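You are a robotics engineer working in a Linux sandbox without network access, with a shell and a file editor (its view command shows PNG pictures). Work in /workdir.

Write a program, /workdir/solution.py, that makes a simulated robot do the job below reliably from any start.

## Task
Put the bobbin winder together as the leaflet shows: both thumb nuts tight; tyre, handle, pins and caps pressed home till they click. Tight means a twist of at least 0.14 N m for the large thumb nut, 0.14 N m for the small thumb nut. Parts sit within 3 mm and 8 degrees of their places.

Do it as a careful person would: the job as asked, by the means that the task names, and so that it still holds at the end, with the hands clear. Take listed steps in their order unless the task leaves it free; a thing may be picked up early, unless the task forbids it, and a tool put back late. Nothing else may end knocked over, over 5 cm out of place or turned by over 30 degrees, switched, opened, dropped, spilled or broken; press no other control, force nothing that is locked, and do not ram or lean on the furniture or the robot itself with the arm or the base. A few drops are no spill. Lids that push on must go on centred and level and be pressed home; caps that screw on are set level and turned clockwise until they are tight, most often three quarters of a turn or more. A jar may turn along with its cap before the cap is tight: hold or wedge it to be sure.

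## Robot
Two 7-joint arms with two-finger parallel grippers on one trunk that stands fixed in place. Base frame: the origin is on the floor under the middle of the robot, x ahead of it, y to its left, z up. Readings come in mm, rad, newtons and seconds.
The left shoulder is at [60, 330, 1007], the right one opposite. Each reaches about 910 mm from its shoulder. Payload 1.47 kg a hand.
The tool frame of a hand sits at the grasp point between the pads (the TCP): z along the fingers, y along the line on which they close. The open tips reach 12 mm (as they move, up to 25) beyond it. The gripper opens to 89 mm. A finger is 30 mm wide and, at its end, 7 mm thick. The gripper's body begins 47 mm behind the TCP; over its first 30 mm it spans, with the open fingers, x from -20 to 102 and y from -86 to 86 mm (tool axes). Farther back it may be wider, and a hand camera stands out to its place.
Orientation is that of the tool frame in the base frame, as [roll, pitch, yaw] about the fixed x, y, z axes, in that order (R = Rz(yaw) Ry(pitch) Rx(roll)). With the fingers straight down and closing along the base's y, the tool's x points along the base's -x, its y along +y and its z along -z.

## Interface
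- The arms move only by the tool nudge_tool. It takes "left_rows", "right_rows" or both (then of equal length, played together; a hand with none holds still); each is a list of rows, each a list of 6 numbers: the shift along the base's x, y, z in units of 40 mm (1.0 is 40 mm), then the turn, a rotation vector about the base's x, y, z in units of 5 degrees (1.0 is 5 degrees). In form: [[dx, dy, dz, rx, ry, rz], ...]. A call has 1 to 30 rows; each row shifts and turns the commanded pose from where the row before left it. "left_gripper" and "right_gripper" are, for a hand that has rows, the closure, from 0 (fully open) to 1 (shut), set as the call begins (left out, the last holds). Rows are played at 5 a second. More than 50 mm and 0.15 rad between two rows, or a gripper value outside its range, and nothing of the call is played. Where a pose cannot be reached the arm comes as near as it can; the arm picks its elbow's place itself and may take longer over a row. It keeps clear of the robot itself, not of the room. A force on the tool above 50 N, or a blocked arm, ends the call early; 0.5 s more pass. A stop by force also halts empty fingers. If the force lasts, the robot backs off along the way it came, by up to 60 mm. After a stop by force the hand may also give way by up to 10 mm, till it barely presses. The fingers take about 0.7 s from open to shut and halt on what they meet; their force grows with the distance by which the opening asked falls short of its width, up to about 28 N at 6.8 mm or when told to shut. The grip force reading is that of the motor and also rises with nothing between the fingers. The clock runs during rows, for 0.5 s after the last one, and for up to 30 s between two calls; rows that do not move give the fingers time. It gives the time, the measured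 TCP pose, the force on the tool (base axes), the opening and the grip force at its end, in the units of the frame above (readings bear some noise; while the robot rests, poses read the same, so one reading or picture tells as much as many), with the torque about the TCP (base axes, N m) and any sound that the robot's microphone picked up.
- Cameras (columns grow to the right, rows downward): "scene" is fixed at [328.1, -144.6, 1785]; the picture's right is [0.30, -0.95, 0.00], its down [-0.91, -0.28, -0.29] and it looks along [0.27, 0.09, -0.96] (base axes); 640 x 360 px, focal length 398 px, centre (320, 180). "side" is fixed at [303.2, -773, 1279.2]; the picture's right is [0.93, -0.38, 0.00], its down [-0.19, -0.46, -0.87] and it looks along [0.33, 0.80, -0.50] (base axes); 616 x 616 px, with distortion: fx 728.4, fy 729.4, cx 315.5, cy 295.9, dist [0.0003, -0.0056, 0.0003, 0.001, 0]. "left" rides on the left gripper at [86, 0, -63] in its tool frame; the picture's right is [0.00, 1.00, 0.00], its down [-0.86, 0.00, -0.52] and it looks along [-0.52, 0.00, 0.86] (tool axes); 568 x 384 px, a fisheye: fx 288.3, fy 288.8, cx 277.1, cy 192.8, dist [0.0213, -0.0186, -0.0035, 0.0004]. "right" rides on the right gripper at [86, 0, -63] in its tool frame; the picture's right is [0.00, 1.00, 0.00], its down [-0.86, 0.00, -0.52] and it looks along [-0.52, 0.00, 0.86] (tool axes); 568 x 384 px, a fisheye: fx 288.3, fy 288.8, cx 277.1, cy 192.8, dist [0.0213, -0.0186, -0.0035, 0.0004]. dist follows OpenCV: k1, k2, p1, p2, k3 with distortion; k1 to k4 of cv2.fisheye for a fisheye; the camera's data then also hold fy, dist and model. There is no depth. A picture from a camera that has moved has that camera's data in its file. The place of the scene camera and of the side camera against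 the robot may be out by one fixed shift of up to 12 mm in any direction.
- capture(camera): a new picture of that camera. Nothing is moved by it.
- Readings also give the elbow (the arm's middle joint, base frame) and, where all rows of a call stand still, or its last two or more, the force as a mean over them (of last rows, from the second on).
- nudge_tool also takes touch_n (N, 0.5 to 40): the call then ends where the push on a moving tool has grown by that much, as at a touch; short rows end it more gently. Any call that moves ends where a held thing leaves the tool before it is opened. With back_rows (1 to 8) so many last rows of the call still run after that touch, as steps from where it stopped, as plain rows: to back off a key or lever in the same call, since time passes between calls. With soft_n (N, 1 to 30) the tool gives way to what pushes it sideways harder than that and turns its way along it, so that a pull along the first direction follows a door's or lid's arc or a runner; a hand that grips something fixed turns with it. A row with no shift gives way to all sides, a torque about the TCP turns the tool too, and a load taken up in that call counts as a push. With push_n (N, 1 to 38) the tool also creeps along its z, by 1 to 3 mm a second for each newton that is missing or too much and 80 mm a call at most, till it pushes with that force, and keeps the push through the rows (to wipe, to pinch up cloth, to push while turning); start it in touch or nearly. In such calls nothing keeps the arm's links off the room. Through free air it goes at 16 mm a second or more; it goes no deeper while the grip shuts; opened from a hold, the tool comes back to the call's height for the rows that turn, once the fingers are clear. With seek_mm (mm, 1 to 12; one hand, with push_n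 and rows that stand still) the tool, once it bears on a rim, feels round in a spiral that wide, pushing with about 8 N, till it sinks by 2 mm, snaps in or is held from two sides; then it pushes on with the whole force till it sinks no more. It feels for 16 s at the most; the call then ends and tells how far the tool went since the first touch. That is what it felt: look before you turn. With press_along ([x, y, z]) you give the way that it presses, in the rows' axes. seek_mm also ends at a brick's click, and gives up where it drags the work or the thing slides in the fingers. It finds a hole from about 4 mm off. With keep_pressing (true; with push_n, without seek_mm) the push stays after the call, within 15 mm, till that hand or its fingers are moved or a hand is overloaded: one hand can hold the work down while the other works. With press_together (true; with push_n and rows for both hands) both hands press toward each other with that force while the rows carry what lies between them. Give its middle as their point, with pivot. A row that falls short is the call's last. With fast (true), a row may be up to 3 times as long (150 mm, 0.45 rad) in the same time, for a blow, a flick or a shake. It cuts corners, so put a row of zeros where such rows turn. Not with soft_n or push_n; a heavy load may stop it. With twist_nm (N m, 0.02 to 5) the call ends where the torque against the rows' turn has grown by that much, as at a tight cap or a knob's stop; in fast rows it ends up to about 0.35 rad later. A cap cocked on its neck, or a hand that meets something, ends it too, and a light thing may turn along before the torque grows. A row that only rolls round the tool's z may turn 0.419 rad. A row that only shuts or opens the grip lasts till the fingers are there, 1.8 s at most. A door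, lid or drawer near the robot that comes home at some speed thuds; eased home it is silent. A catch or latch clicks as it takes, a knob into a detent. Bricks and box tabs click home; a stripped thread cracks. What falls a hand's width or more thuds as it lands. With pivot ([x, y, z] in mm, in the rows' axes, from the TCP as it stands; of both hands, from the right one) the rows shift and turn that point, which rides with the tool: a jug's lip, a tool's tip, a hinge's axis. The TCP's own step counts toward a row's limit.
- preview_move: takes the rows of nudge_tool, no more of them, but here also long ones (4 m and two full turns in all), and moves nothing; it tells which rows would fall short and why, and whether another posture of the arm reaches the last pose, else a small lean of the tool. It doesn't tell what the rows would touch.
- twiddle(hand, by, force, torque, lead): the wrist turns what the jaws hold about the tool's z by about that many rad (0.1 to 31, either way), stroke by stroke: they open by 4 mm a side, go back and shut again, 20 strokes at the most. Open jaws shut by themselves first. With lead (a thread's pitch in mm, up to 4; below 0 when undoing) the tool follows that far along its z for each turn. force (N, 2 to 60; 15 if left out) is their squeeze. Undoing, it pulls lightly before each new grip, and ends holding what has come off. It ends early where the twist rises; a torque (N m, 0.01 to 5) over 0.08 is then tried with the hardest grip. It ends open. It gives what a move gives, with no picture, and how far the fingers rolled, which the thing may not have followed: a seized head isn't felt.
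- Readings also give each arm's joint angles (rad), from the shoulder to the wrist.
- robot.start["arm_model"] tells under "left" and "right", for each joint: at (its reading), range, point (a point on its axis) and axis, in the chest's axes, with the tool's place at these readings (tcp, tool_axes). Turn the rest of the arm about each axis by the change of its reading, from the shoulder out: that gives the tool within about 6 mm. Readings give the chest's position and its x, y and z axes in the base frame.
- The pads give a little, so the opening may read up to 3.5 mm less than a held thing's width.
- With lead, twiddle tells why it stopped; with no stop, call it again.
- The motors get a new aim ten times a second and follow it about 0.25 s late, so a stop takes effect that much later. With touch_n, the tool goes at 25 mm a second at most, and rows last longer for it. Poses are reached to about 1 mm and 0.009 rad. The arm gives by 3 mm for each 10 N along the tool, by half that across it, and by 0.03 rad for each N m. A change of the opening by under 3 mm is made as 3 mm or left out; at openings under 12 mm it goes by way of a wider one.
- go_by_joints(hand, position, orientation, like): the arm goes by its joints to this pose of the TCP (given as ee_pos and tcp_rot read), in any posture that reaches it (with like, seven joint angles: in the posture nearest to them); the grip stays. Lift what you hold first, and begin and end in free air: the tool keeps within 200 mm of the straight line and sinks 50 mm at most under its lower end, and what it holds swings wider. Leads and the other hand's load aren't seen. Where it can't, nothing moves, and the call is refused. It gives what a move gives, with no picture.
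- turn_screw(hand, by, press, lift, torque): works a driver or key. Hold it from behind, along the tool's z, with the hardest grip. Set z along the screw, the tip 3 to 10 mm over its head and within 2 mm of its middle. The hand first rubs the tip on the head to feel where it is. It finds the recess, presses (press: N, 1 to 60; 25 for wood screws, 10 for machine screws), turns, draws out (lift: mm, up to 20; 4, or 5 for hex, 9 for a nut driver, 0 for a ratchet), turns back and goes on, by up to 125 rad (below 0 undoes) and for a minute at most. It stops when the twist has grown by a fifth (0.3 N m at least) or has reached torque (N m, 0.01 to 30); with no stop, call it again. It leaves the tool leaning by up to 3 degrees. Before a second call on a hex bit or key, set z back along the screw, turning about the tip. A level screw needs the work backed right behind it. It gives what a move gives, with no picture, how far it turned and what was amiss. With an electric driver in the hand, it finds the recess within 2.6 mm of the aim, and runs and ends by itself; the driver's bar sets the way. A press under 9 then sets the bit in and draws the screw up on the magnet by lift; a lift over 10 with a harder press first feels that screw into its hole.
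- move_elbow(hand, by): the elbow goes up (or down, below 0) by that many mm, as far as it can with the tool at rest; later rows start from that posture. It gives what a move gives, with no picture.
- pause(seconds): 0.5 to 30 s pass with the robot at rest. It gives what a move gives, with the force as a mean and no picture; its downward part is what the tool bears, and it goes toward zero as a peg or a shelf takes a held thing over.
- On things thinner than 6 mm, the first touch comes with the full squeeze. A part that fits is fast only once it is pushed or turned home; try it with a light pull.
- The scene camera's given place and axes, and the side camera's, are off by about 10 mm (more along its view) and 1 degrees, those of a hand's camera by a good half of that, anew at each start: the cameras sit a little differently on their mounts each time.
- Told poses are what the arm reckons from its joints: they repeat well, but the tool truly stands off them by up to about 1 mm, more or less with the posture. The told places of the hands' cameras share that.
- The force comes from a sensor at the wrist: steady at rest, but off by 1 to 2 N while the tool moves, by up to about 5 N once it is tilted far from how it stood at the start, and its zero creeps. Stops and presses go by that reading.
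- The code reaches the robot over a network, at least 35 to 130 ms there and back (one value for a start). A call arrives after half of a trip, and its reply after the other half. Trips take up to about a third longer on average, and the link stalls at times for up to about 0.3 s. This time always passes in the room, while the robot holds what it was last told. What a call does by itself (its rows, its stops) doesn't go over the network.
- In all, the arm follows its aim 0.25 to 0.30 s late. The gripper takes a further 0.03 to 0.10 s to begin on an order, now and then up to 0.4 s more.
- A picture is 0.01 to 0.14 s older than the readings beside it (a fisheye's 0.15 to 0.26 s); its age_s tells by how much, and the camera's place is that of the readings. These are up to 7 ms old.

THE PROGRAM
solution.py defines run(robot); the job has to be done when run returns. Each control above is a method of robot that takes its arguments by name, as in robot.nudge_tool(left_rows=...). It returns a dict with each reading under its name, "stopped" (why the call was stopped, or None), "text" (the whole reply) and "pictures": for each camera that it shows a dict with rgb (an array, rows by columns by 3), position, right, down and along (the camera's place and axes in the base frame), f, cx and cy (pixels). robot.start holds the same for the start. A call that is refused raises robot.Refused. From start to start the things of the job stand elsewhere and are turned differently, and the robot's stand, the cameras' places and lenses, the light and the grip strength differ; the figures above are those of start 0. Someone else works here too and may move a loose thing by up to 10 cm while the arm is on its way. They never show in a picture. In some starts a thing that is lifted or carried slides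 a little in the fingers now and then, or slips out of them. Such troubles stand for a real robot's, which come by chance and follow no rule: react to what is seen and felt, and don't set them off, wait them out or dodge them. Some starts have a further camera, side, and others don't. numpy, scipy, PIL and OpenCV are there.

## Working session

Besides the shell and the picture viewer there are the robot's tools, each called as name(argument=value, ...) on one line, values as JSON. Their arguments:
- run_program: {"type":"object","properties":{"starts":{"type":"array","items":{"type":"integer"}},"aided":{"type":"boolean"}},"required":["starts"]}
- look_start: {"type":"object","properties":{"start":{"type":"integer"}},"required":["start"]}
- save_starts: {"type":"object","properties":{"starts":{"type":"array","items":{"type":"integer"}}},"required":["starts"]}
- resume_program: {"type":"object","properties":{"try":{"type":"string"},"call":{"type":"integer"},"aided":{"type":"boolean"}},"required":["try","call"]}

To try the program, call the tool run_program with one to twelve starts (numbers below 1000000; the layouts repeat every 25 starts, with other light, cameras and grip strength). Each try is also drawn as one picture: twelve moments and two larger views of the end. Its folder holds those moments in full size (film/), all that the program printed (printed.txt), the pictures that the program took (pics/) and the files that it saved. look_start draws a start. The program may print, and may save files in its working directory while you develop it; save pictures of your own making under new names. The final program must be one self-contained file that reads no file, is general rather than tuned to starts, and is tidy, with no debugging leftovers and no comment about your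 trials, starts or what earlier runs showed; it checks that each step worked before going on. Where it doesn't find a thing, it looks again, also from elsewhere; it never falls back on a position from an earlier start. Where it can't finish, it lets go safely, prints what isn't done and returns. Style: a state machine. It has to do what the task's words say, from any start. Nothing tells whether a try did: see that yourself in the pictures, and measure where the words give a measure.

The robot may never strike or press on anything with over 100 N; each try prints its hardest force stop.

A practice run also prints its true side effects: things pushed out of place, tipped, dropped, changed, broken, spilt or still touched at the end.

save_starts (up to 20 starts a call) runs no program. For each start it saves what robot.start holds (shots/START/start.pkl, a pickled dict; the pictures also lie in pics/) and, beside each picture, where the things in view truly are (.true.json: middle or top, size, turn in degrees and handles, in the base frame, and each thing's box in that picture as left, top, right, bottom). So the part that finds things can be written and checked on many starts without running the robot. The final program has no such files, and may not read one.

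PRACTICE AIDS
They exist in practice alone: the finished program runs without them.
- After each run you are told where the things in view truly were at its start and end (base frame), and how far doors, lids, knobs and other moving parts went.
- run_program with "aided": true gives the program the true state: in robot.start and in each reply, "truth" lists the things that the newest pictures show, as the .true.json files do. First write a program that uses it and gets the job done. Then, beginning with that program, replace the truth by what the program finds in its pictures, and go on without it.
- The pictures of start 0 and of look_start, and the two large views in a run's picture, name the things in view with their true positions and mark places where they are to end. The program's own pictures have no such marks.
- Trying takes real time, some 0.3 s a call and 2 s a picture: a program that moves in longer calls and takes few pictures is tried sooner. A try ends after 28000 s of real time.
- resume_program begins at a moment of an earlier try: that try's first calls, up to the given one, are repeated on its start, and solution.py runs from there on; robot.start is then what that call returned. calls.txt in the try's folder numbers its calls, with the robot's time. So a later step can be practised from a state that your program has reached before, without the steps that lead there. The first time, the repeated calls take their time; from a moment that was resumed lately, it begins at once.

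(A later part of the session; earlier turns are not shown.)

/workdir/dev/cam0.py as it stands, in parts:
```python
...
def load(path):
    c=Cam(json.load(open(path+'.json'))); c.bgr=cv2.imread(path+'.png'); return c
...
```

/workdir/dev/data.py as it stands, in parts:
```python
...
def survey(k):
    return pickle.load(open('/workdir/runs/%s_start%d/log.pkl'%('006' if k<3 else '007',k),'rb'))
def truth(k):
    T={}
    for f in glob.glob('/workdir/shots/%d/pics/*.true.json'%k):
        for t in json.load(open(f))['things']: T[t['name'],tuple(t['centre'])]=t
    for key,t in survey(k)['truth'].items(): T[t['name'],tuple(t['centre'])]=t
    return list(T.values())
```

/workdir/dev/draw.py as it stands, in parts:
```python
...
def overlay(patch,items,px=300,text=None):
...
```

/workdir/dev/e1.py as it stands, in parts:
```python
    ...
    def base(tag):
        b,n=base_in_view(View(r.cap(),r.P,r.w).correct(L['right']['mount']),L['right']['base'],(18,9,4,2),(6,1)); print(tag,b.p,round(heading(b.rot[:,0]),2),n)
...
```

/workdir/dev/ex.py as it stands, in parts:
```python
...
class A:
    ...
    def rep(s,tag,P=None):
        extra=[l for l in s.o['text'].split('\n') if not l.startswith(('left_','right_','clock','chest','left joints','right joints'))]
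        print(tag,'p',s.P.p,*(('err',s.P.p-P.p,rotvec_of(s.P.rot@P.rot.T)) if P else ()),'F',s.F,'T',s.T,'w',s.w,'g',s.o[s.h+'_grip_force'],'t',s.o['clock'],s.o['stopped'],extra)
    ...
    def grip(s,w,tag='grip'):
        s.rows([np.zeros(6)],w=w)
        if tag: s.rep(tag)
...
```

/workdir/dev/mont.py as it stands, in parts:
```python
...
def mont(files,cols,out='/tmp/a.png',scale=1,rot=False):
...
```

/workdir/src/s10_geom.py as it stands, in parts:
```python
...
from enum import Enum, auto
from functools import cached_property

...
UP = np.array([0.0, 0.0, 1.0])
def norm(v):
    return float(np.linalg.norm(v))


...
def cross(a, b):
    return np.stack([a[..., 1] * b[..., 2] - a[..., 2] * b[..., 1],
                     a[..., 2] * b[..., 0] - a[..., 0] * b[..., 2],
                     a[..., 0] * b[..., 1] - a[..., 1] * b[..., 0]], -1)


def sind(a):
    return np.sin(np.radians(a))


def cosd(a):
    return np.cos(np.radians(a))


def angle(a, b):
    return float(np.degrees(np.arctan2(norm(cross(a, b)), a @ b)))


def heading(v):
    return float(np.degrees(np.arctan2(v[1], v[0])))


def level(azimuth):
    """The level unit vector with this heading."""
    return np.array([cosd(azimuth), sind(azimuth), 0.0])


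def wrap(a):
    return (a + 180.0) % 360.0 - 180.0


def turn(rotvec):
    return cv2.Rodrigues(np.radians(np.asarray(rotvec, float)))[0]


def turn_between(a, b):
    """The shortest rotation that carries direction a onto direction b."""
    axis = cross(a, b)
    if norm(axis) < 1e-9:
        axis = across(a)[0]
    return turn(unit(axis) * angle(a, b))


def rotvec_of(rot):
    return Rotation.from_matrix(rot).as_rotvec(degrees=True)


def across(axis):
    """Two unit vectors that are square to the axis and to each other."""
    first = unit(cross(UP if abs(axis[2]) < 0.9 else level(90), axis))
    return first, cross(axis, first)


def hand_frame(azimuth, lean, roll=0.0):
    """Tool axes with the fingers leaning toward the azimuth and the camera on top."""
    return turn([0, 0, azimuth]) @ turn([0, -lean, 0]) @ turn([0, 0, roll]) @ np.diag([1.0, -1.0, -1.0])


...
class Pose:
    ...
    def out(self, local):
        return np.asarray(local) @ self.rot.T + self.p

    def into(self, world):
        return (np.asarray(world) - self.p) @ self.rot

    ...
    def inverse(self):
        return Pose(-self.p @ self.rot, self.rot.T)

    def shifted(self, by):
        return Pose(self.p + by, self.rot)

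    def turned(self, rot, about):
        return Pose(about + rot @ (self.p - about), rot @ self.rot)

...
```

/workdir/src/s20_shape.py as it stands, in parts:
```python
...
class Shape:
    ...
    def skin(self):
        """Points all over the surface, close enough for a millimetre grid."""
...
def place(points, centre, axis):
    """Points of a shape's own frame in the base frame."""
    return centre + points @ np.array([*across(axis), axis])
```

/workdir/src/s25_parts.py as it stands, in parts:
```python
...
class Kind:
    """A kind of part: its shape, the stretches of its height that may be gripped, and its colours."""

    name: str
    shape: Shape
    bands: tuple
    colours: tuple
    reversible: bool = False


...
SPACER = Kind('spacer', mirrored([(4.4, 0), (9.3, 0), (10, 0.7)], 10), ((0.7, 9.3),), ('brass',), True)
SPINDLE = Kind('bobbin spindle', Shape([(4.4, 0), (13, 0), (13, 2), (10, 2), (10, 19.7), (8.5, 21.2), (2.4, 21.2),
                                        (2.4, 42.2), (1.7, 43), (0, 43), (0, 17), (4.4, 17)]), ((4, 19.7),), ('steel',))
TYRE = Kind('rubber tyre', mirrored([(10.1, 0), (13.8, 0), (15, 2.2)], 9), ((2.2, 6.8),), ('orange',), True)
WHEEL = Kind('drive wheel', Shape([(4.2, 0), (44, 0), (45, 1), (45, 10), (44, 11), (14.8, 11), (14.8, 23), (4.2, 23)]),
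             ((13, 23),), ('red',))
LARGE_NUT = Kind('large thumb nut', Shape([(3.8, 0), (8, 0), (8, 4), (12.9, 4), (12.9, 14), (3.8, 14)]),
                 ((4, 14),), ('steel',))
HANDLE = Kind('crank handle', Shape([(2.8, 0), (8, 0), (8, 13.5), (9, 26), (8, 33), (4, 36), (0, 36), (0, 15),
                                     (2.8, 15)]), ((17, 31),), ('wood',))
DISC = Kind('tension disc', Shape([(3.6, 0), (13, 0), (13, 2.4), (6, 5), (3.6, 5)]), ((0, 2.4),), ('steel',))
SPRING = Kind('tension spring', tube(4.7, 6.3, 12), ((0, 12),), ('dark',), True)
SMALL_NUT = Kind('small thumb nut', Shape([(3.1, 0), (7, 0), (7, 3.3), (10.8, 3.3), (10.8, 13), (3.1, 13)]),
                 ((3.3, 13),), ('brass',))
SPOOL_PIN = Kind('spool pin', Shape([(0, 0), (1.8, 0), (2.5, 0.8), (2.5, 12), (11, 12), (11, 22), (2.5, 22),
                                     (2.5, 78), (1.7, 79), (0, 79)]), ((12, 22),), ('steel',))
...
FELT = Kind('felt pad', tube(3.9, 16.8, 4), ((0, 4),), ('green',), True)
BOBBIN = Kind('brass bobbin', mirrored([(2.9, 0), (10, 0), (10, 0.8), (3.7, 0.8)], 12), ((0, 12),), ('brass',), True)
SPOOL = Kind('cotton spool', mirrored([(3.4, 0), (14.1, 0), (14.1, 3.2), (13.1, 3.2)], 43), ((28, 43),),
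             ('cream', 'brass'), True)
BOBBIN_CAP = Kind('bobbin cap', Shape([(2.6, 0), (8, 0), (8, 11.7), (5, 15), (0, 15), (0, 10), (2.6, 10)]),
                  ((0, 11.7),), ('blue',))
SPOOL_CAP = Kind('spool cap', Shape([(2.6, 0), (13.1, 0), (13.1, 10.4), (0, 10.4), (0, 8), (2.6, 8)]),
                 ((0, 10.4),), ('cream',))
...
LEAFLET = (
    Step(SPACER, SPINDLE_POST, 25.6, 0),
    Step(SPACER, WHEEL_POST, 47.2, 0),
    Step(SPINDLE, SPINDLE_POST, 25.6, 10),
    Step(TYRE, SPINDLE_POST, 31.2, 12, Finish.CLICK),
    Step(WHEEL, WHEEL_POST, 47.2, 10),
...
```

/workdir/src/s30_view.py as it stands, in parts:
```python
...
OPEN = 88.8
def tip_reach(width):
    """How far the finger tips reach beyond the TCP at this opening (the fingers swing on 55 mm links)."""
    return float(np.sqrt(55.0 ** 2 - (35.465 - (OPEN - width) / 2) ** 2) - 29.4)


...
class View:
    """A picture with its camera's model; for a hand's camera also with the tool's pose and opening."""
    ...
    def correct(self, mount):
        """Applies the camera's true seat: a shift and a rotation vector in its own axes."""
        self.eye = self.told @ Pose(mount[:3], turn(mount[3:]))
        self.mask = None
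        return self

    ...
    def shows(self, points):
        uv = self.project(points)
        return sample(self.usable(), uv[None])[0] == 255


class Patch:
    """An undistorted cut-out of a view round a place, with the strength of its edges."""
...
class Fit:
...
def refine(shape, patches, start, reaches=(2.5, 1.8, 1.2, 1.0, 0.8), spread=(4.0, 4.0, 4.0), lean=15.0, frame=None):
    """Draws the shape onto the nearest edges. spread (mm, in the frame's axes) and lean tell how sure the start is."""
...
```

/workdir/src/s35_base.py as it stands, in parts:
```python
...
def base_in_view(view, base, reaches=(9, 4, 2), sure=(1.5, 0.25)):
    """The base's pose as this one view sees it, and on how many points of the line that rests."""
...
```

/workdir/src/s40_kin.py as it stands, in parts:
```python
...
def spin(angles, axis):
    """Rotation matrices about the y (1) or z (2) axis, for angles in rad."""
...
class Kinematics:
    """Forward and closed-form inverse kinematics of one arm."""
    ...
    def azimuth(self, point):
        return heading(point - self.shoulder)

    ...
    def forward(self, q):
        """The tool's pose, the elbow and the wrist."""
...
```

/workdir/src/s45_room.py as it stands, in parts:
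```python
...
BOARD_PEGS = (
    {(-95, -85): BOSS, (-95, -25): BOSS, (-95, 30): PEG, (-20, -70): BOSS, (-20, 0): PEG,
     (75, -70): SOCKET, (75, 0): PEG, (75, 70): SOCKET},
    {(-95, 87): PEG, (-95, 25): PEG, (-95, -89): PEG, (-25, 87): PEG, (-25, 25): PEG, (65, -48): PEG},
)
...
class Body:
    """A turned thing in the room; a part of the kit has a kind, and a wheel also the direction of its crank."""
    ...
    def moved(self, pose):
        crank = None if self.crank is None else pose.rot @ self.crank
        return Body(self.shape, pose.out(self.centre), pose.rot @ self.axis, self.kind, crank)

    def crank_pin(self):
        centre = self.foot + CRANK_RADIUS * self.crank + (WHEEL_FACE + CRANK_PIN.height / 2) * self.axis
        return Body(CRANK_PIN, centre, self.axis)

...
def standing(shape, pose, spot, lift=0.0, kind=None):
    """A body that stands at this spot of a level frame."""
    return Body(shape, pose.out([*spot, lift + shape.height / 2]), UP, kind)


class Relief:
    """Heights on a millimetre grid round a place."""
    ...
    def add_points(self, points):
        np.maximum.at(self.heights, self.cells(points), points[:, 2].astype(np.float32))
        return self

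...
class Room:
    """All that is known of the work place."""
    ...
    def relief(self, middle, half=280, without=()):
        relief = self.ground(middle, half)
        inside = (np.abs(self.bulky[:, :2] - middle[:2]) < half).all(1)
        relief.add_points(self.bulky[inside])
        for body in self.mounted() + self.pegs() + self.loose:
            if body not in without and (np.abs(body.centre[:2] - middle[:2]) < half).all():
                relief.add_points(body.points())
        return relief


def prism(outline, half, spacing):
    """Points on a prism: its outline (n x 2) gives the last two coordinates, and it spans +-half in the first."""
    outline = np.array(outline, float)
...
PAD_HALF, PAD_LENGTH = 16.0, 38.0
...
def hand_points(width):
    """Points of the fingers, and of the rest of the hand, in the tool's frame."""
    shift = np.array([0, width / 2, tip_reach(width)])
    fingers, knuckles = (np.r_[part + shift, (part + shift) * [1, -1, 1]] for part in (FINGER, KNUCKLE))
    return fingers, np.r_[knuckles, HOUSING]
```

```bash
cd /workdir && sed -i 's/- 29.4)/- 30.0)/' src/s30_view.py && cat > src/s60_arm.py <<'EOF'
from s45_room import *
# ----------------------------------------------------------------------------
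# One arm
# ----------------------------------------------------------------------------

CAMERA = np.array([86.0, 0.0, -63.0])
SIGHT = np.array([-0.517, 0.0, 0.856])
LINK_FLOOR = 85.0
STILL = np.zeros(6)


class Setback(Exception):
    """A move did not work out as planned."""


class Arm:
    """An arm with its latest readings, its camera, and the part that it holds (in the tool's frame)."""

    def __init__(self, robot, side):
        self.robot, self.side = robot, side
        self.sign = 1 if side == 'left' else -1
        self.joints = Kinematics(robot.start['arm_model'][side], np.array(robot.start['chest position']))
        self.home = Pose(self.joints.shoulder + [340, self.sign * 150, 15], hand_frame(self.sign * 20, 0))
        self.mount = np.zeros(6)
        self.held = None
        self.read(robot.start)

    def read(self, reply):
        def value(name):
            return np.array(reply[f'{self.side}_{name}'], float)

        self.pose = Pose(value('ee_pos'), Rotation.from_euler('xyz', value('tcp_rot')).as_matrix())
        self.angles, self.force, self.torque = value('joint angles'), value('wrist_force'), value('torque')
        self.width, self.squeeze = float(value('gripper_width')), float(value('grip_force'))
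        self.stopped, self.text = reply.get('stopped'), reply.get('text', '')

    def call(self, control, **arguments):
        try:
            self.read(getattr(self.robot, control)(**arguments))
        except self.robot.Refused as refusal:
            raise Setback(f'the {self.side} arm refused a move: {refusal}') from refusal

    def play(self, rows, width=None, **options):
        """Plays rows of shifts (mm) and turns (degrees)."""
        options[f'{self.side}_rows'] = (np.array(rows) / [40, 40, 40, 5, 5, 5]).tolist()
        if width is not None:
            options[f'{self.side}_gripper'] = float(np.clip(1 - width / OPEN, 0, 1))
        self.call('nudge_tool', **options)

    def shift(self, by, rotvec=(0, 0, 0), pace=25.0, turn_pace=7.0, **options):
        count = int(np.clip(np.ceil(max(norm(by) / pace, norm(rotvec) / turn_pace)), 1, 30))
        self.play([np.r_[by, rotvec] / count] * count, **options)

    def glide(self, pose, **options):
        """Goes to the pose in a straight line."""
        self.shift(pose.p - self.pose.p, rotvec_of(pose.rot @ self.pose.rot.T), **options)

    def swing(self, pose, angles):
        self.call('go_by_joints', hand=self.side, position=pose.p.tolist(), like=angles.tolist(),
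                  orientation=Rotation.from_matrix(pose.rot).as_euler('xyz').tolist())

    def open_to(self, width):
        if abs(self.width - width) > 1.5:
            self.play([STILL], width)

    def shut(self):
        self.play([STILL], 0)

    def rest(self):
        self.call('pause', seconds=0.5)

    def look(self):
        self.rest()
        picture = self.robot.capture(camera=self.side)['pictures'][self.side]
        return View(picture, self.pose, self.width).correct(self.mount)

    def is_at(self, pose, within=3.0):
        return norm(pose.p - self.pose.p) < within and norm(rotvec_of(pose.rot @ self.pose.rot.T)) < within

    def cloud(self):
        """Points of the hand and of what it holds, in the tool's frame."""
        carried = [] if self.held is None else [self.held.points()[::15]]
        return np.concatenate([*hand_points(self.width), *carried])

    def posture(self, pose, room):
        return self.joints.posture(pose, room.table + LINK_FLOOR)

    def travel(self, pose, room):
        """Goes to a pose in free air: straight up if need be, across by the joints, and straight down."""
        relief, cloud = room.overview(), self.cloud()
        for lift in (0, 25, 50, 80, 120):
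            ends = [end.shifted(UP * (lift + max(30 - relief.gap(end.out(cloud), 12), 0))) for end in (self.pose, pose)]
            legs = self._legs(ends[0], self.angles, ends[1], room, lambda p: relief.gap(p.out(cloud), 12) > 20)
            if legs:
                break
        else:
            raise Setback(f'the {self.side} arm finds no free way')
        if not self.is_at(ends[0]):
            self.glide(ends[0])
        for stop, angles in legs:
            self.swing(stop, angles)
            if self.stopped:
                raise Setback(f'the {self.side} arm was stopped on its way: {self.stopped}')
        if not self.is_at(pose, 1.5):
            self.glide(pose)

    def _legs(self, start, angles, end, room, is_free, splits=2):
        """Stops on a way by the joints that sags little and stays free, or None."""
        goal = self.posture(end, room)[0]
        if goal is None:
            return None
        shares = np.linspace(0, 1, 25)
        path = [self.joints.forward(angles + share * (goal - angles))[0] for share in shares]
        path = [p.shifted((1 - share) * (start.p - path[0].p)) for p, share in zip(path, shares)]
        sag = min(start.p[2], end.p[2]) - min(p.p[2] for p in path)
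        stray = max(norm(p.p - start.p - share * (end.p - start.p)) for p, share in zip(path, shares))
        if sag < 35 and stray < 150 and all(map(is_free, path)):
            return [(end, goal)]
        if not splits:
            return None
        middle = Pose(np.r_[(start.p[:2] + end.p[:2] + 2 * path[12].p[:2]) / 4, max(start.p[2], end.p[2]) + 10],
                      path[12].rot)
        first = self._legs(start, angles, middle, room, is_free, splits - 1)
        second = first and self._legs(middle, first[-1][1], end, room, is_free, splits - 1)
        return second and first + second


def aimed(point, rot, distance):
    """The tool's pose that has this point in the middle of its camera's picture."""
    return Pose(point - rot @ (CAMERA + distance * SIGHT), rot)
EOF
cat > src/s70_plan.py <<'EOF'
from s60_arm import *
# ----------------------------------------------------------------------------
# Choosing a grip
# ----------------------------------------------------------------------------

LEANS = np.r_[0:61:5, 70:121:10, 135]
SPINS = np.arange(0, 360, 7.5)
SPIN_ROTS = spin(np.radians(SPINS), 2)
JAW_GAP = 4.0
HOVER = 45.0


@dataclass(eq=False)
class Grip:
    """The tool's pose in a part's own frame, with the jaws closing across the part's axis."""

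    tool: Pose
    width: float
    cost: float


def covered(ends, half, depth):
    """The length of a stretch (two points, across the pad and back from its tip) that lies on the pad."""
    low, high = 0.0, 1.0
    for a, b, least, most in zip(ends[0], ends[1], (-half, depth), (half, PAD_LENGTH - 8)):
        first, second = sorted((bound - a) / (b - a + 1e-9) for bound in (least, most))
        low, high = max(low, first), min(high, second)
    return max(high - low, 0) * norm(ends[1] - ends[0])


@cache
def grips_of(kind):
    """The ways in which the pads can lie on this kind of part."""
    shape, grips = kind.shape, []
    band = np.array(kind.band) - shape.height / 2
    radius = np.hypot(*shape.skin[:, :2].T)
    width = 2 * radius[(shape.skin[:, 2] > band[0] + 0.05) & (shape.skin[:, 2] < band[1] - 0.05)].max()
    proud = shape.skin[np.abs(shape.skin[:, 1]) > width / 2 + 0.4][::3]
    tip = tip_reach(width)
    for lean, aside, depth in itertools.product(np.unique(np.r_[LEANS, -LEANS]), range(-12, 13, 4),
                                                (0, 1.5, 3, 4.5, 6, 8, 11)):
        rot = hand_frame(0, lean)
        tool = Pose(UP * band.mean() - rot @ [aside, 0, tip - depth], rot)
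        ends = tool.into(band[:, None] * UP)
        hold = covered(np.c_[ends[:, 0], tip - ends[:, 2]], PAD_HALF - 2, 1.5)
        others = tool.into(proud)
        if hold < min(2.0, 0.5 * np.ptp(band)) or np.any((np.abs(others[:, 0]) < PAD_HALF + 1.5)
                                                         & (others[:, 2] < tip + 1.5)):
            continue
        share = hold / min(np.ptp(band), 12)
        grips.append(Grip(tool, width, 4 * max(1 - share, 0) ** 2 + (aside / 16) ** 2 + 0.5 * np.exp(-depth / 2.5)))
    return grips


@dataclass(eq=False)
class Stance:
    """A pose of the tool at a part, and how wide the jaws may open there."""

    pose: Pose
    opening: float
    cost: float


class Stances:
    """All ways to set an arm's hand round a body, by grip and by spin about the body's axis.

    `costs` begins as an estimate that is never too high; `settle` puts the true cost in its place.
    """

    KEYS = np.array([[x, y, 0] for x in (-PAD_HALF, 0, PAD_HALF) for y in (2.5, 9.5)])

    def __init__(self, arm, room, body, relief, hover=HOVER):
        self.arm, self.room, self.relief, self.hover = arm, room, relief, hover
        self.grips = grips_of(body.kind)
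        self.own = Relief(body.centre, 150, 0).add_points(body.points())
        frames = np.array([*across(body.axis), body.axis]).T @ SPIN_ROTS
        self.rots = np.einsum('sij,gjk->gsik', frames, np.array([grip.tool.rot for grip in self.grips]))
        self.places = body.centre + np.einsum('sij,gj->gsi', frames, np.array([grip.tool.p for grip in self.grips]))
        lean = np.degrees(np.arccos(np.clip(-self.rots[..., 2, 2], -1, 1)))
        stretch = np.maximum(*(arm.joints.stretch(self.places + UP * up, self.rots) for up in (0, hover)))
        self.costs = (lean / 35) ** 2 + (self.rots[..., 2, 1] / 0.25) ** 2 * (abs(body.axis[2]) < 0.99)
        self.costs += (np.maximum(stretch - arm.joints.SPAN + 25, 0) / 18) ** 2
        self.costs[(lean > 62) | (stretch > arm.joints.SPAN)] = np.inf
        width = self.grips[0].width
        keys = self.KEYS + [0, width / 2, tip_reach(width)]
        keys = np.r_[keys, keys * [1, -1, 1], [[101, 20, -71], [101, -20, -71], [111, 0, -92]]]
        live = np.isfinite(self.costs)
        points = self.places[live][:, None] + keys @ self.rots[live].transpose(0, 2, 1)
        self.costs[live] += np.where(relief.gap(points, 1) > 0.8, 0, np.inf)
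        self.settled = {}

    def settle(self, index):
        if index not in self.settled:
            pose = Pose(self.places[index], self.rots[index])
            opening, cost = self._fit_hand(pose, self.grips[index[0]].width)
            if np.isfinite(cost):
                cost += 0.4 * max(self.arm.posture(pose.shifted(UP * up), self.room)[1] for up in (0, self.hover))
            self.costs[index] += cost
            self.settled[index] = Stance(pose, opening, self.costs[index])
        return self.settled[index]

    def _fit_hand(self, pose, width):
        """The best opening for coming straight down round the body, and a cost for how tight that is."""
        shut = pose.out(hand_points(width - 2)[0])
        for gap, cost in ((JAW_GAP, 0.0), (2.5, 1.0)):
            fingers, rest = (pose.out(points) for points in hand_points(width + 2 * gap))
            swept = np.r_[fingers, shut]
            if (self.relief.gap(swept, 1) > 0.8 and self.relief.gap(rest, 6) > 4
                    and self.own.gap(fingers, 1) > 0.5 and self.own.gap(rest, 3) > 2):
                cost += 1.5 * (self.relief.gap(swept, 2) < 0.8) + 0.8 * (self.relief.gap(swept, 4) < 0.8)
                cost += 0.5 * (self.relief.gap(swept, 1) < 1.6) + 1.0 * (self.relief.gap(rest, 12) < 9)
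                return width + 2 * gap, cost
        return width, np.inf


@dataclass(eq=False)
class Carry:
    """A plan to take a body and set it down, with the same grip."""

    arm: Arm
    grip: Grip
    take: Stance
    put: Stance
    cost: float


def best_carry(takes, puts, limit=np.inf):
    """The cheapest grip that serves at both ends, or None."""
    own = np.array([grip.cost for grip in takes.grips])
    totals = own + takes.costs.min(1) + puts.costs.min(1)
    while totals.min() < limit:
        row = int(totals.argmin())
        indices = [(row, int(end.costs[row].argmin())) for end in (takes, puts)]
        known = all(index in end.settled for end, index in zip((takes, puts), indices))
        take, put = (end.settle(index) for end, index in zip((takes, puts), indices))
        if known:
            return Carry(takes.arm, takes.grips[row], take, put, totals[row])
        totals[row] = own[row] + takes.costs[row].min() + puts.costs[row].min()
    return None
EOF
python - <<'EOF'
import re
p='/workdir/src/s25_parts.py'; s=open(p).read()
s=re.sub(r"\(\((\d[\d.]*), (\d[\d.]*)\),\)",r"(\1, \2)",s).replace("    bands: tuple","    band: tuple").replace("the stretches of its height that may be gripped","the stretch of its height that may be gripped")
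open(p,'w').write(s)
p='/workdir/src/s10_geom.py'; s=open(p).read()
s=s.replace("import cached_property","import cache, cached_property"); open(p,'w').write(s)
p='/workdir/src/s45_room.py'; s=open(p).read()
s=s.replace("""        inside = (np.abs(self.bulky[:, :2] - middle[:2]) < half).all(1)
""","""        inside = (np.abs(self.bulky[:, :2] - middle[:2]) < half).all(1)
""").replace("""                relief.add_points(body.points())
        return relief
""","""                relief.add_points(body.points())
        return relief

    def overview(self):
        return self.relief(self.base.p, np.array([450, 850]))
""")
open(p,'w').write(s)
EOF
cd dev && cat > aid.py <<'EOF'
from draw import *; from data import *; from s70_plan import *
NAME={'brass spacer':SPACER,'bobbin spindle':SPINDLE,'brass bobbin':BOBBIN,'drive wheel':WHEEL,'tension disc':DISC,'tension spring':SPRING,'felt pad':FELT,'cotton spool':SPOOL,'rubber tyre':TYRE,'bobbin cap':BOBBIN_CAP,'large thumb nut':LARGE_NUT,'crank handle':HANDLE,'small thumb nut':SMALL_NUT,'spool pin':SPOOL_PIN}
def true_room(k):
    """room from truth + survey views (axis of tilted things by search)"""
    f='/workdir/dev/room%d.pkl'%k
    L=survey(k); T=truth(k); room=Room(L['left']['base']); vs=[v for h in ('left','right') for v in L[h]['survey']]
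    try: rows=pickle.load(open(f,'rb'))
    except FileNotFoundError:
        rows=[]
        for t in T:
            if t['name'] not in NAME: print('?',t['name']); continue
            kind=NAME[t['name']]; c=np.array(t['centre'])+[0,0,1.]; ax=UP
            if kind is WHEEL: c[2]-=1.5
            ps=[Patch(v,c,kind.shape.size+8) for v in sorted([v for v in vs if v.shows(c[None])[0]],key=lambda v:norm(v.eye.p-c))[:4]]
            ft=max((refine(kind.shape,ps,Fit(c,level(a)*sind(t['tilt'])+UP*cosd(t['tilt'])),(3,2,1.5,1),spread=(1,1,1),lean=10 if t['tilt']>2 else .3) for a in range(0,360,15 if t['tilt']>2 else 360)),key=lambda f:f.match)
            rows.append((t['name'],ft.centre,ft.axis,t['yaw'],ft.match))
        pickle.dump(rows,open(f,'wb'))
    for n,c,a,yaw,m in rows: room.loose.append(Body(NAME[n].shape,c,a,NAME[n],level(yaw) if NAME[n] is WHEEL else None))
    felt=[t for t in T if t['name']=='felt pad'][0]; cap=[t for t in T if t['name']=='bobbin cap'][0]
    for t,spot,pegs in ((felt,(-20,-70),BOARD_PEGS[0]),(cap,(-25,25),BOARD_PEGS[1])):
        R=turn([0,0,t['yaw']+90]); room.boards.append((Pose(np.r_[t['centre'][:2],room.table+8]-R@[*spot,0],R),pegs))
    room.loose.append(standing(SPOOL_CAP.shape,room.boards[0][0],(-20,0),0,SPOOL_CAP))
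    return room
class FakeRobot:
    def __init__(s,k): s.start=pickle.load(open('/workdir/shots/%d/start.pkl'%k,'rb'))
def describe(arm,st):
    z=st.pose.rot[:,2]; return 'lean %2.0f to %4.0f ytilt %3.0f cam %s open %.0f c %.1f'%(angle(z,-UP),wrap(heading(z)-arm.joints.azimuth(st.pose.p)),np.degrees(np.arcsin(st.pose.rot[2,1])),'top' if st.pose.rot[2,0]>=0 else 'low',st.opening,st.cost)
if __name__=='__main__':
    for k in map(int,sys.argv[1:]):
        room=true_room(k); r=FakeRobot(k); arms=[Arm(r,s) for s in ('left','right')]; print('start',k)
        for step in LEAFLET:
            bs=[b for b in room.loose if b.kind is step.kind]; post=step.post or (0,-93)
            goal=standing(step.kind.shape,room.base,post,step.seat,step.kind)
            if step.kind is WHEEL: goal.crank=level(-90)
            if bs:
                b=bs[0]; t=time.time(); R1=room.relief(b.centre,without=[b]); R2=room.relief(goal.centre,without=[b])
                if step.kind is WHEEL: goal.crank=None
                cs=[c for c in (best_carry(Stances(a,room,b,R1),Stances(a,room,goal,R2)) for a in arms) if c]
                if step.kind is WHEEL: goal.crank=level(-90)
                if cs:
                    c=min(cs,key=lambda c:c.cost); print('  %-16s %-5s g %.1f | %s | %s | %.1fs'%(step.kind.name,c.arm.side,c.grip.cost,describe(c.arm,c.take),describe(c.arm,c.put),time.time()-t))
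                else: print('  %-16s NONE'%step.kind.name,b.centre,b.axis,'%.1fs'%(time.time()-t))
                room.loose.remove(b)
            room.fitted[step]=goal.moved(room.base.inverse())
EOF
python aid.py 4 0
```

```text
start 4
  spacer           right g 1.1 | lean 15 to   96 ytilt  -0 cam top open 28 c 0.2 | lean 15 to  -18 ytilt   0 cam top open 28 c 0.8 | 0.4s
  spacer           right g 1.3 | lean  5 to   -4 ytilt  -0 cam top open 28 c 0.0 | lean  5 to    9 ytilt   0 cam top open 28 c 0.3 | 0.5s
  bobbin spindle   right g 0.0 | lean 15 to    1 ytilt  -0 cam top open 28 c 0.2 | lean 15 to    5 ytilt   0 cam top open 28 c 0.2 | 0.2s
  rubber tyre      right g 1.5 | lean 12 to    2 ytilt  -1 cam low open 38 c 0.4 | lean 10 to   -3 ytilt   0 cam top open 38 c 1.1 | 1.6s
  drive wheel      right g 0.9 | lean 15 to  -24 ytilt  -0 cam top open 38 c 0.2 | lean 15 to    1 ytilt   0 cam top open 38 c 0.2 | 0.3s
  large thumb nut  right g 0.3 | lean 10 to    0 ytilt  -0 cam top open 34 c 0.1 | lean 10 to    9 ytilt   0 cam top open 34 c 0.1 | 0.4s
  crank handle     right g 1.2 | lean 28 to  103 ytilt  -7 cam low open 26 c 0.9 | lean 60 to   20 ytilt   0 cam top open 26 c 3.1 | 0.3s
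  tension disc     left  g 0.0 | lean  5 to    0 ytilt   0 cam top open 34 c 0.0 | lean  5 to   -6 ytilt   0 cam top open 34 c 0.8 | 8.0s
  tension disc     left  g 1.3 | lean  5 to    2 ytilt   0 cam top open 34 c 0.0 | lean  5 to  -14 ytilt   0 cam top open 34 c 1.3 | 13.2s
  tension spring   left  g 1.0 | lean  0 to  -45 ytilt   0 cam low open 21 c 0.0 | lean  0 to   23 ytilt   0 cam top open 21 c 1.2 | 7.2s
  small thumb nut  left  g 0.2 | lean  5 to   -3 ytilt   0 cam top open 30 c 0.0 | lean  5 to   -6 ytilt   0 cam top open 30 c 0.0 | 0.5s
  spool pin        left  g 2.7 | lean 58 to  113 ytilt  -0 cam top open 30 c 3.1 | lean 40 to  -19 ytilt   0 cam low open 30 c 2.7 | 0.3s
  felt pad         left  g 0.3 | lean 15 to    5 ytilt   0 cam top open 42 c 0.2 | lean 15 to   -3 ytilt   0 cam top open 42 c 0.2 | 0.5s
  brass bobbin     right g 1.3 | lean 15 to   -0 ytilt  -0 cam top open 28 c 0.2 | lean 15 to   -3 ytilt   0 cam top open 28 c 0.3 | 0.5s
  cotton spool     left  g 0.0 | lean 15 to    5 ytilt   0 cam top open 36 c 0.2 | lean 15 to   -3 ytilt   0 cam top open 36 c 0.2 | 0.3s
  bobbin cap       right g 1.5 | lean 15 to    1 ytilt   0 cam top open 24 c 1.0 | lean 15 to   20 ytilt   0 cam top open 24 c 0.4 | 2.6s
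  spool cap        left  g 1.5 | lean 15 to   -1 ytilt   0 cam top open 34 c 0.2 | lean 15 to   -3 ytilt   0 cam top open 34 c 0.4 | 0.4s
start 0
  spacer           right g 1.8 | lean 30 to  -12 ytilt   0 cam top open 28 c 1.5 | lean 30 to   28 ytilt   0 cam top open 28 c 0.9 | 0.2s
  spacer           left  g 1.8 | lean 15 to    9 ytilt   0 cam top open 28 c 0.2 | lean 15 to    1 ytilt   0 cam top open 28 c 0.2 | 0.7s
  bobbin spindle   right g 0.3 | lean 25 to    2 ytilt  -0 cam top open 28 c 0.5 | lean 25 to   -2 ytilt   0 cam top open 28 c 0.5 | 0.1s
  rubber tyre      left  g 1.3 | lean 30 to  -57 ytilt  -4 cam top open 38 c 2.2 | lean  5 to  -33 ytilt   0 cam low open 38 c 1.2 | 0.5s
  drive wheel      right g 1.2 | lean 20 to   -2 ytilt  -0 cam top open 38 c 0.3 | lean 20 to    2 ytilt   0 cam top open 38 c 0.3 | 0.1s
  large thumb nut  left  g 0.5 | lean 15 to   -2 ytilt   0 cam top open 34 c 0.2 | lean 15 to    1 ytilt   0 cam top open 34 c 0.2 | 0.5s
  crank handle     right g 0.6 | lean 31 to   25 ytilt  -0 cam top open 26 c 0.8 | lean 55 to   66 ytilt   0 cam low open 26 c 2.6 | 0.4s
  tension disc     left  g 0.0 | lean  0 to   77 ytilt   0 cam top open 34 c 0.0 | lean  0 to   16 ytilt   0 cam top open 34 c 0.8 | 10.4s
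  tension disc     left  g 1.3 | lean  0 to   45 ytilt  -0 cam low open 34 c 0.0 | lean  0 to   16 ytilt   0 cam top open 34 c 1.3 | 11.7s
  tension spring   left  g 0.7 | lean  0 to   47 ytilt  -0 cam top open 21 c 0.0 | lean  0 to   16 ytilt   0 cam top open 21 c 0.8 | 3.1s
  small thumb nut  left  g 0.2 | lean  0 to  -33 ytilt  -0 cam top open 30 c 0.0 | lean  0 to   16 ytilt   0 cam top open 30 c 0.0 | 0.6s
  spool pin        left  g 2.7 | lean 58 to  -12 ytilt  -0 cam top open 30 c 3.6 | lean 40 to  -72 ytilt   0 cam low open 30 c 2.7 | 0.2s
  felt pad         left  g 0.1 | lean 10 to    2 ytilt   0 cam top open 42 c 0.1 | lean 10 to   12 ytilt   0 cam top open 42 c 0.1 | 0.3s
  brass bobbin     right g 1.8 | lean 40 to   16 ytilt   0 cam top open 28 c 2.4 | lean 40 to   -2 ytilt   0 cam top open 28 c 1.3 | 0.6s
  cotton spool     left  g 0.0 | lean 10 to   -3 ytilt  -0 cam top open 36 c 0.1 | lean 10 to   -3 ytilt   0 cam top open 36 c 0.1 | 0.2s
  bobbin cap       left  g 1.5 | lean 20 to    1 ytilt   0 cam top open 24 c 1.6 | lean 20 to  -48 ytilt   0 cam top open 24 c 0.3 | 1.7s
  spool cap        left  g 1.5 | lean 10 to   -5 ytilt   0 cam top open 34 c 0.1 | lean 10 to   -3 ytilt   0 cam top open 34 c 0.2 | 0.5s
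```

```bash
cd /workdir && cat > dev/lab.py <<'EOF'
import sys; sys.path.insert(0,'/workdir/dev')
from aid import *
class Lab:
    def __init__(s,robot,k):
        s.robot=robot; s.room=true_room(k); L=survey(k); s.arms=[Arm(robot,h) for h in ('left','right')]; s.ims=[]
        for a in s.arms: a.mount=L[a.side]['mount']
        for a in s.arms: a.swing(a.home,a.posture(a.home,s.room)[0])
        s.cur=None
    def rep(s,tag,a,extra=''):
        ex=[l for l in a.text.split('\n') if l and not l.startswith(('left_','right_','clock','chest','left joints','right joints'))]
        foot=s.room.base.into(a.held.moved(a.pose).foot) if a.held else a.pose.p
        print(tag,'foot' if a.held else 'tcp',foot,'F',a.force,'T',a.torque,'w',a.width,'g',a.squeeze,extra,'|',' '.join(ex)[:330])
    def use(s,a):
        if s.cur not in (None,a): s.cur.travel(s.cur.home,s.room)
        s.cur=a
    def show(s,p,items,text=''):
        s.ims.append(overlay(p,items,260,text)); mont(s.ims[-36:],6,'fits.png')
    def inspect(s,b):
        a=min(s.arms,key=lambda a:norm(a.joints.shoulder-b.centre)); s.use(a); a.open_to(0); ps=[]
        for lean,roll in ((31,0),(30,80),(50,0)):
            P=aimed(b.centre,hand_frame(a.joints.azimuth(b.centre),lean,roll),150+b.shape.size)
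            if a.posture(P,s.room)[0] is None or len(ps)==2: continue
            a.travel(P,s.room); ps.append(Patch(a.look(),b.centre,b.shape.size+10))
        up=b.axis[2]>0.998
        f=refine(b.shape,ps,Fit(b.centre,b.axis),spread=(4,4,0.7 if up else 2),lean=.5 if up else 8); print('inspect',b.kind.name,f.centre,f.axis,round(f.match,2)); b.centre,b.axis=f.centre,f.axis
        s.show(ps[-1],[(b.shape,f)],b.kind.name); return ps
    def goal(s,step):
        post=step.post
        if post is None:
            w=[b for b in s.room.fitted.values() if b.kind is WHEEL][0]; post=tuple(w.crank_pin().centre[:2])
        return standing(step.kind.shape,s.room.base,post,step.seat,step.kind)
    def pick(s,step,b=None,arms=None):
        room=s.room; b=b or [b for b in room.loose if b.kind is step.kind][0]; ps=s.inspect(b); g=s.goal(step)
        R1=room.relief(b.centre,without=[b]); R2=room.relief(g.centre,without=[b])
        c=min((c for c in (best_carry(Stances(a,room,b,R1),Stances(a,room,g,R2)) for a in arms or s.arms) if c),key=lambda c:c.cost); a=c.arm; s.use(a)
        print(a.side,describe(a,c.take),'|',describe(a,c.put))
        a.open_to(c.take.opening); a.travel(c.take.pose.shifted(UP*HOVER),room)
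        p=Patch(a.look(),b.centre,b.shape.size+10); f=refine(b.shape,[p],Fit(b.centre,b.axis),spread=(1.5,1.5,.4),lean=1); d=f.centre-b.centre; s.show(p,[(b.shape,f)],'hover %.2f'%f.match); b.centre=f.centre
        P=c.take.pose.shifted(d); a.glide(P.shifted(UP*5)); a.glide(P,pace=1.5,touch_n=6); s.rep('down',a,'d %s err %s'%(d,a.pose.p-P.p))
        a.shut(); a.held=b.moved(a.pose.inverse()); a.held.centre[1]=0; room.loose.remove(b); s.rep('shut',a)
        a.shift(UP*HOVER,pace=10); s.rep('lifted',a); s.c=c; s.rel=c.put.pose.shifted(-g.centre)
        return a
    def present(s,step,above=10):
        a=s.cur; room=s.room; g=s.goal(step); top=max(step.entry,53 if step.kind is TYRE else 0)
        a.travel(s.rel.shifted(g.centre+UP*(top-step.seat+above)),room); return s.align(step)
    def align(s,step):
        a=s.cur; room=s.room
        v=a.look(); room.base,n=base_in_view(v,room.base); h=a.held.moved(a.pose); p=Patch(v,h.centre,h.shape.size+8)
        f=refine(h.shape,[p],Fit(h.centre,h.axis),spread=(2,.7,.7),lean=3,frame=np.array([cross(a.pose.rot[:,1],h.axis),a.pose.rot[:,1],h.axis]).T); s.show(p,[(h.shape,f)],'held %.2f'%f.match)
        print('held fit',a.pose.rot.T@(f.centre-h.centre),'tilt',round(angle(f.axis,h.axis),1),round(f.match,2),'base',room.base.p,n)
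        h.centre,h.axis=f.centre,f.axis; a.held=h.moved(a.pose.inverse()); s.v=v
    def over(s,step,z,off=(0,0)):
        a=s.cur; h=a.held.moved(a.pose); g=s.goal(step)
        return a.pose.turned(turn_between(h.axis,UP),h.foot).shifted(g.foot+[*off,z-step.seat]-h.foot)
    def release(s,step,w=None):
        a=s.cur; a.open_to(w or s.c.put.opening); s.rep('open',a); h=a.held.moved(a.pose); a.held=None
        g=s.goal(step); g.crank=h.crank; s.room.fitted[step]=g.moved(s.room.base.inverse()); a.shift(UP*max(HOVER,step.entry-step.seat+10),pace=12)
        return s.check(step)
    def check(s,step):
        a=s.cur; v=a.look(); s.room.base,n=base_in_view(v,s.room.base); g=s.room.fitted[step].moved(s.room.base); p=Patch(v,g.centre,g.shape.size+10)
        f=refine(g.shape,[p],Fit(g.centre,UP),spread=(.3,.3,3),lean=2); s.show(p,[(g.shape,f)],'seated %.2f'%f.match); print('seated',s.room.base.into(f.centre-f.axis*g.shape.height/2),round(f.match,2))
EOF
cat > solution.py <<'EOF'
import sys; sys.path.insert(0,'/workdir/dev')
from lab import *
def run(robot):
    s=Lab(robot,4); step=LEAFLET[1]
    a=s.pick(step,[b for b in s.room.loose if b.kind is SPACER][1]); s.present(step)
    for off in ((0,0),(1,0),(2,0),(3,0),(-1,0),(-2,0),(-3,0),(0,1),(0,2),(0,3),(0,-2),(0,-3)):
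        a.glide(s.over(step,step.entry+3,off)); a.shift(-UP*11,pace=1,touch_n=5); s.rep('off %s'%(off,),a); a.shift(UP*12)
    a.glide(s.over(step,step.entry+2,(3,0))); a.shift(-UP*4,pace=.5,touch_n=3); s.rep('touch',a)
    a.play([STILL]*3,push_n=8,seek_mm=4,press_along=[0,0,-1]); s.rep('seek',a); print(a.text)
    a.glide(s.over(step,step.seat+4),pace=5,touch_n=8); s.rep('down',a); a.shift(-UP*7,pace=.7,touch_n=5); s.rep('seat',a)
    s.release(step)
EOF
```

```text
(no output)
```

run_program(starts=[4], aided=true)

```text
start 4: the program ran to its end; ended at 101 s after 66 calls; force stops 0; side effects: none; picture: runs/010_start4/film.png
truly, at the start (base frame, mm): brass spacer middle [698.0, -404.0, 753.0], turned -134.0 degrees; brass spacer middle [525.0, -239.0, 745.0], turned 9.0 degrees; bobbin spindle middle [564.0, -132.0, 761.0], turned -35.0 degrees; brass bobbin middle [584.0, -469.0, 746.0], turned -96.0 degrees; drive wheel middle [803.0, -390.0, 761.0], turned 39.0 degrees; tension disc middle [602.0, 180.0, 758.0], turned -90.0 degrees; tension disc middle [602.0, 240.0, 758.0], turned -90.0 degrees; tension spring middle [532.0, 229.0, 746.0], turned 179.0 degrees; felt pad middle [677.0, 195.0, 758.0], turned -90.0 degrees; cotton spool middle [772.0, 265.0, 769.0], turned -90.0 degrees; rubber tyre middle [559.0, -389.0, 749.0], turned 59.0 degrees; bobbin cap middle [672.0, -260.0, 755.0], turned -90.0 degrees; large thumb nut middle [619.0, -261.0, 755.0], turned 143.0 degrees; crank handle middle [697.0, -202.0, 757.0], turned 128.0 degrees; small thumb nut middle [722.0, 190.0, 754.0], turned -62.0 degrees; spool pin middle [624.0, 457.0, 748.0], turned 9.0 degrees
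truly, at the end (base frame, mm): brass spacer middle [698.0, -404.0, 753.0], turned -134.0 degrees; brass spacer middle [737.0, -70.0, 761.0], turned 32.0 degrees; bobbin spindle middle [564.0, -132.0, 761.0], turned -35.0 degrees; brass bobbin middle [584.0, -469.0, 746.0], turned -96.0 degrees; drive wheel middle [803.0, -390.0, 761.0], turned 39.0 degrees; tension disc middle [602.0, 180.0, 758.0], turned -90.0 degrees; tension disc middle [602.0, 240.0, 758.0], turned -90.0 degrees; tension spring middle [532.0, 229.0, 746.0], turned 179.0 degrees; felt pad middle [677.0, 195.0, 758.0], turned -90.0 degrees; cotton spool middle [772.0, 265.0, 769.0], turned -90.0 degrees; rubber tyre middle [559.0, -389.0, 749.0], turned 59.0 degrees; bobbin cap middle [672.0, -260.0, 755.0], turned -90.0 degrees; large thumb nut middle [619.0, -261.0, 755.0], turned 143.0 degrees; crank handle middle [697.0, -202.0, 757.0], turned 128.0 degrees; small thumb nut middle [722.0, 190.0, 754.0], turned -62.0 degrees; spool pin middle [624.0, 457.0, 748.0], turned 9.0 degrees
hanged by as much as was asked; the commanded pose now lies on the row's line, as far along as the tool got
off (0, -2) foot [  0.4  -60.23  45.63] F [-0.9  0.5  1. ] T [-0.02 -0.03  0.  ] w 19.6 g 27.6  | stopped in row 10 (right hand): the force on the tool changed by as much as was asked; the commanded pose now lies on the row's line, as far along as the tool got
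off (0, -3) foot [  1.31 -62.98  46.85] F [-0.4  0.4  1. ] T [-0.08  0.   -0.01] w 19.6 g 27.7  | stopped in row 10 (right hand): the force on the tool changed by as much as was asked; the commanded pose now lies on the row's line, as far along as the tool got
touch foot [  2.85 -59.8   46.77] F [-0.4  0.2  2.4] T [-0.07  0.02  0.  ] w 19.6 g 28.3  | 
seek foot [ -0.04 -59.62  -0.46] F [0.  0.5 1.4] T [-0.09  0.   -0.01] w 19.2 g 28.1  | the right tool went since the first touch: [-3.8, -0.6, -47.4] stopped in row 3 (right hand): it sank and bears again, or is held from two sides; the commanded pose is now the measured one
clock: 93.7
left_ee_pos: [400.2, 479.7, 1022.2]
left_tcp_rot: [3.14, -0.002, 0.347]
left_wrist_force: [0.0, 0.0, -0.3]
left_mean force: [-0.01, 0.07, -0.37]
left_torque: [0.0, 0.0, 0.0]
left_gripper_width: 88.8
left_grip_force: 0.1
left_joint angles: [-0.382, -0.363, -0.03, 2.243, -0.009, 1.258, -0.059]
left_elbow: [9.1, 311.0, 1300.0]
right_ee_pos: [730.4, -72.6, 785.3]
right_tcp_rot: [3.14, -0.15, 0.527]
right_wrist_force: [0.0, 0.5, 1.4]
right_mean force: [-0.57, 0.35, 4.31]
right_torque: [-0.09, 0.0, -0.01]
right_gripper_width: 19.2
right_grip_force: 28.1
right_joint angles: [0.346, 0.981, 0.024, 1.127, 0.003, 0.887, -0.171]
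right_elbow: [316.0, -236.2, 1127.2]
right joints allow a turn about the tool's z of: [3.491, -3.142]
the right tool went since the first touch: [-3.8, -0.6, -47.4]
chest position: [0.1, -0.1, 1007.3]
chest axes: [[1.0, 0.0, 0.0], [0.0, 1.0, 0.0], [0.0, 0.0, 1.0]]
stopped in row 3 (right hand): it sank and bears again, or is held from two sides; the commanded pose is now the measured one
down foot [  0.21 -59.74   2.9 ] F [-1.3  0.2 -1. ] T [-0.04 -0.02 -0.01] w 19.2 g 27.5  | 
seat foot [  0.13 -59.73   0.01] F [-0.2  0.6  0.6] T [-0.08 -0.03 -0.02] w 19.2 g 27.6  | stopped in row 10 (right hand): the force on the tool changed by as much as was asked; the commanded pose now lies on the row's line, as far along as the tool got
open foot [  0.13 -59.73  -0.09] F [-0.2  0.5  0.3] T [-0.09 -0.02 -0.01] w 28.4 g 0.1  | 
seated [ -0.09 -59.88  -0.09] 0.39
```

```bash
cd /workdir && cut -c1-170 runs/010_start4/printed.txt | head -22; sed -i "s/print(tag,'foot' if a.held else 'tcp',foot,'F',a.force,'T',a.torque,'w',a.width,'g',a.squeeze,extra,'|',' '.join(ex)\[:330\])/print(tag,foot,'F',a.force,'T',a.torque,'w',a.width,'g',a.squeeze,extra,'|',' '.join(ex).replace('the force on the tool changed by as much as was asked','TOUCH').split('; the commanded')[0][:250])/" dev/lab.py
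```

```text
inspect spacer [ 524.81 -238.57  746.13] [ 0. -0.  1.] 0.46
right lean  5 to  -10 ytilt  -0 cam top open 28 c 0.0 | lean  5 to    9 ytilt   0 cam top open 28 c 0.3
down tcp [ 519.  -238.1  769.4] F [-0.3  0.2  0.5] T [-0.04 -0.03  0.  ] w 28.0 g 0.0 d [ 0.69 -0.18 -0.09] err [-0.5   0.69  0.3 ] | 
shut foot [-211.05 -228.41  -15.93] F [-0.4  0.2  0.6] T [-0.04 -0.04  0.  ] w 19.6 g 27.6  | 
lifted foot [-210.85 -228.32   29.07] F [-0.3  0.1 -0.2] T [-0.03 -0.03 -0.01] w 19.6 g 28.0  | 
held fit [-1.   -0.04  0.09] tilt 1.8 0.61 base [736.66  -9.36 757.6 ] 105
off (0, 0) foot [ -0.5  -59.63  38.35] F [-0.3  0.2  0.2] T [-0.04 -0.02  0.  ] w 19.6 g 27.5  | 
off (1, 0) foot [  1.6  -60.33  46.85] F [-0.2  0.5  0. ] T [-0.07  0.02  0.  ] w 19.6 g 27.9  | stopped in row 9 (right hand): the force on the tool changed by as much a
off (2, 0) foot [  2.9  -59.36  46.95] F [-0.2  0.2  1.3] T [-0.05  0.02  0.  ] w 19.6 g 28.0  | stopped in row 10 (right hand): the force on the tool changed by as much 
off (3, 0) foot [  3.11 -60.05  46.83] F [0.1 0.3 1.1] T [-0.05  0.01 -0.01] w 19.6 g 28.3  | stopped in row 9 (right hand): the force on the tool changed by as much as w
off (-1, 0) foot [ -0.28 -59.97  40.24] F [-0.4  0.5  0.4] T [-0.08 -0.04 -0.01] w 19.6 g 27.8  | 
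off (-2, 0) foot [ -1.   -59.98  40.68] F [2.5 1.  1.3] T [-0.04 -0.12 -0.02] w 19.6 g 27.8  | 
off (-3, 0) foot [ -1.13 -59.99  40.67] F [2.4 1.2 1.2] T [-0.02 -0.12 -0.01] w 19.6 g 28.3  | 
off (0, 1) foot [ -0.1  -59.56  44.93] F [-0.3  0.1  0.3] T [-0.02 -0.02  0.  ] w 19.6 g 27.6  | stopped in row 11 (right hand): the force on the tool changed by as much 
off (0, 2) foot [  1.19 -57.53  46.96] F [-0.2  0.2  1.1] T [-0.05  0.01  0.  ] w 19.6 g 27.1  | stopped in row 9 (right hand): the force on the tool changed by as much a
off (0, 3) foot [  1.24 -57.05  46.89] F [0.  0.6 0.9] T [-0.08  0.   -0.01] w 19.6 g 27.5  | stopped in row 11 (right hand): the force on the tool changed by as much as 
off (0, -2) foot [  0.4  -60.23  45.63] F [-0.9  0.5  1. ] T [-0.02 -0.03  0.  ] w 19.6 g 27.6  | stopped in row 10 (right hand): the force on the tool changed by as much
off (0, -3) foot [  1.31 -62.98  46.85] F [-0.4  0.4  1. ] T [-0.08  0.   -0.01] w 19.6 g 27.7  | stopped in row 10 (right hand): the force on the tool changed by as much
touch foot [  2.85 -59.8   46.77] F [-0.4  0.2  2.4] T [-0.07  0.02  0.  ] w 19.6 g 28.3  | 
seek foot [ -0.04 -59.62  -0.46] F [0.  0.5 1.4] T [-0.09  0.   -0.01] w 19.2 g 28.1  | the right tool went since the first touch: [-3.8, -0.6, -47.4] stopped in row 3 (r
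clock: 93.7
left_ee_pos: [400.2, 479.7, 1022.2]
```

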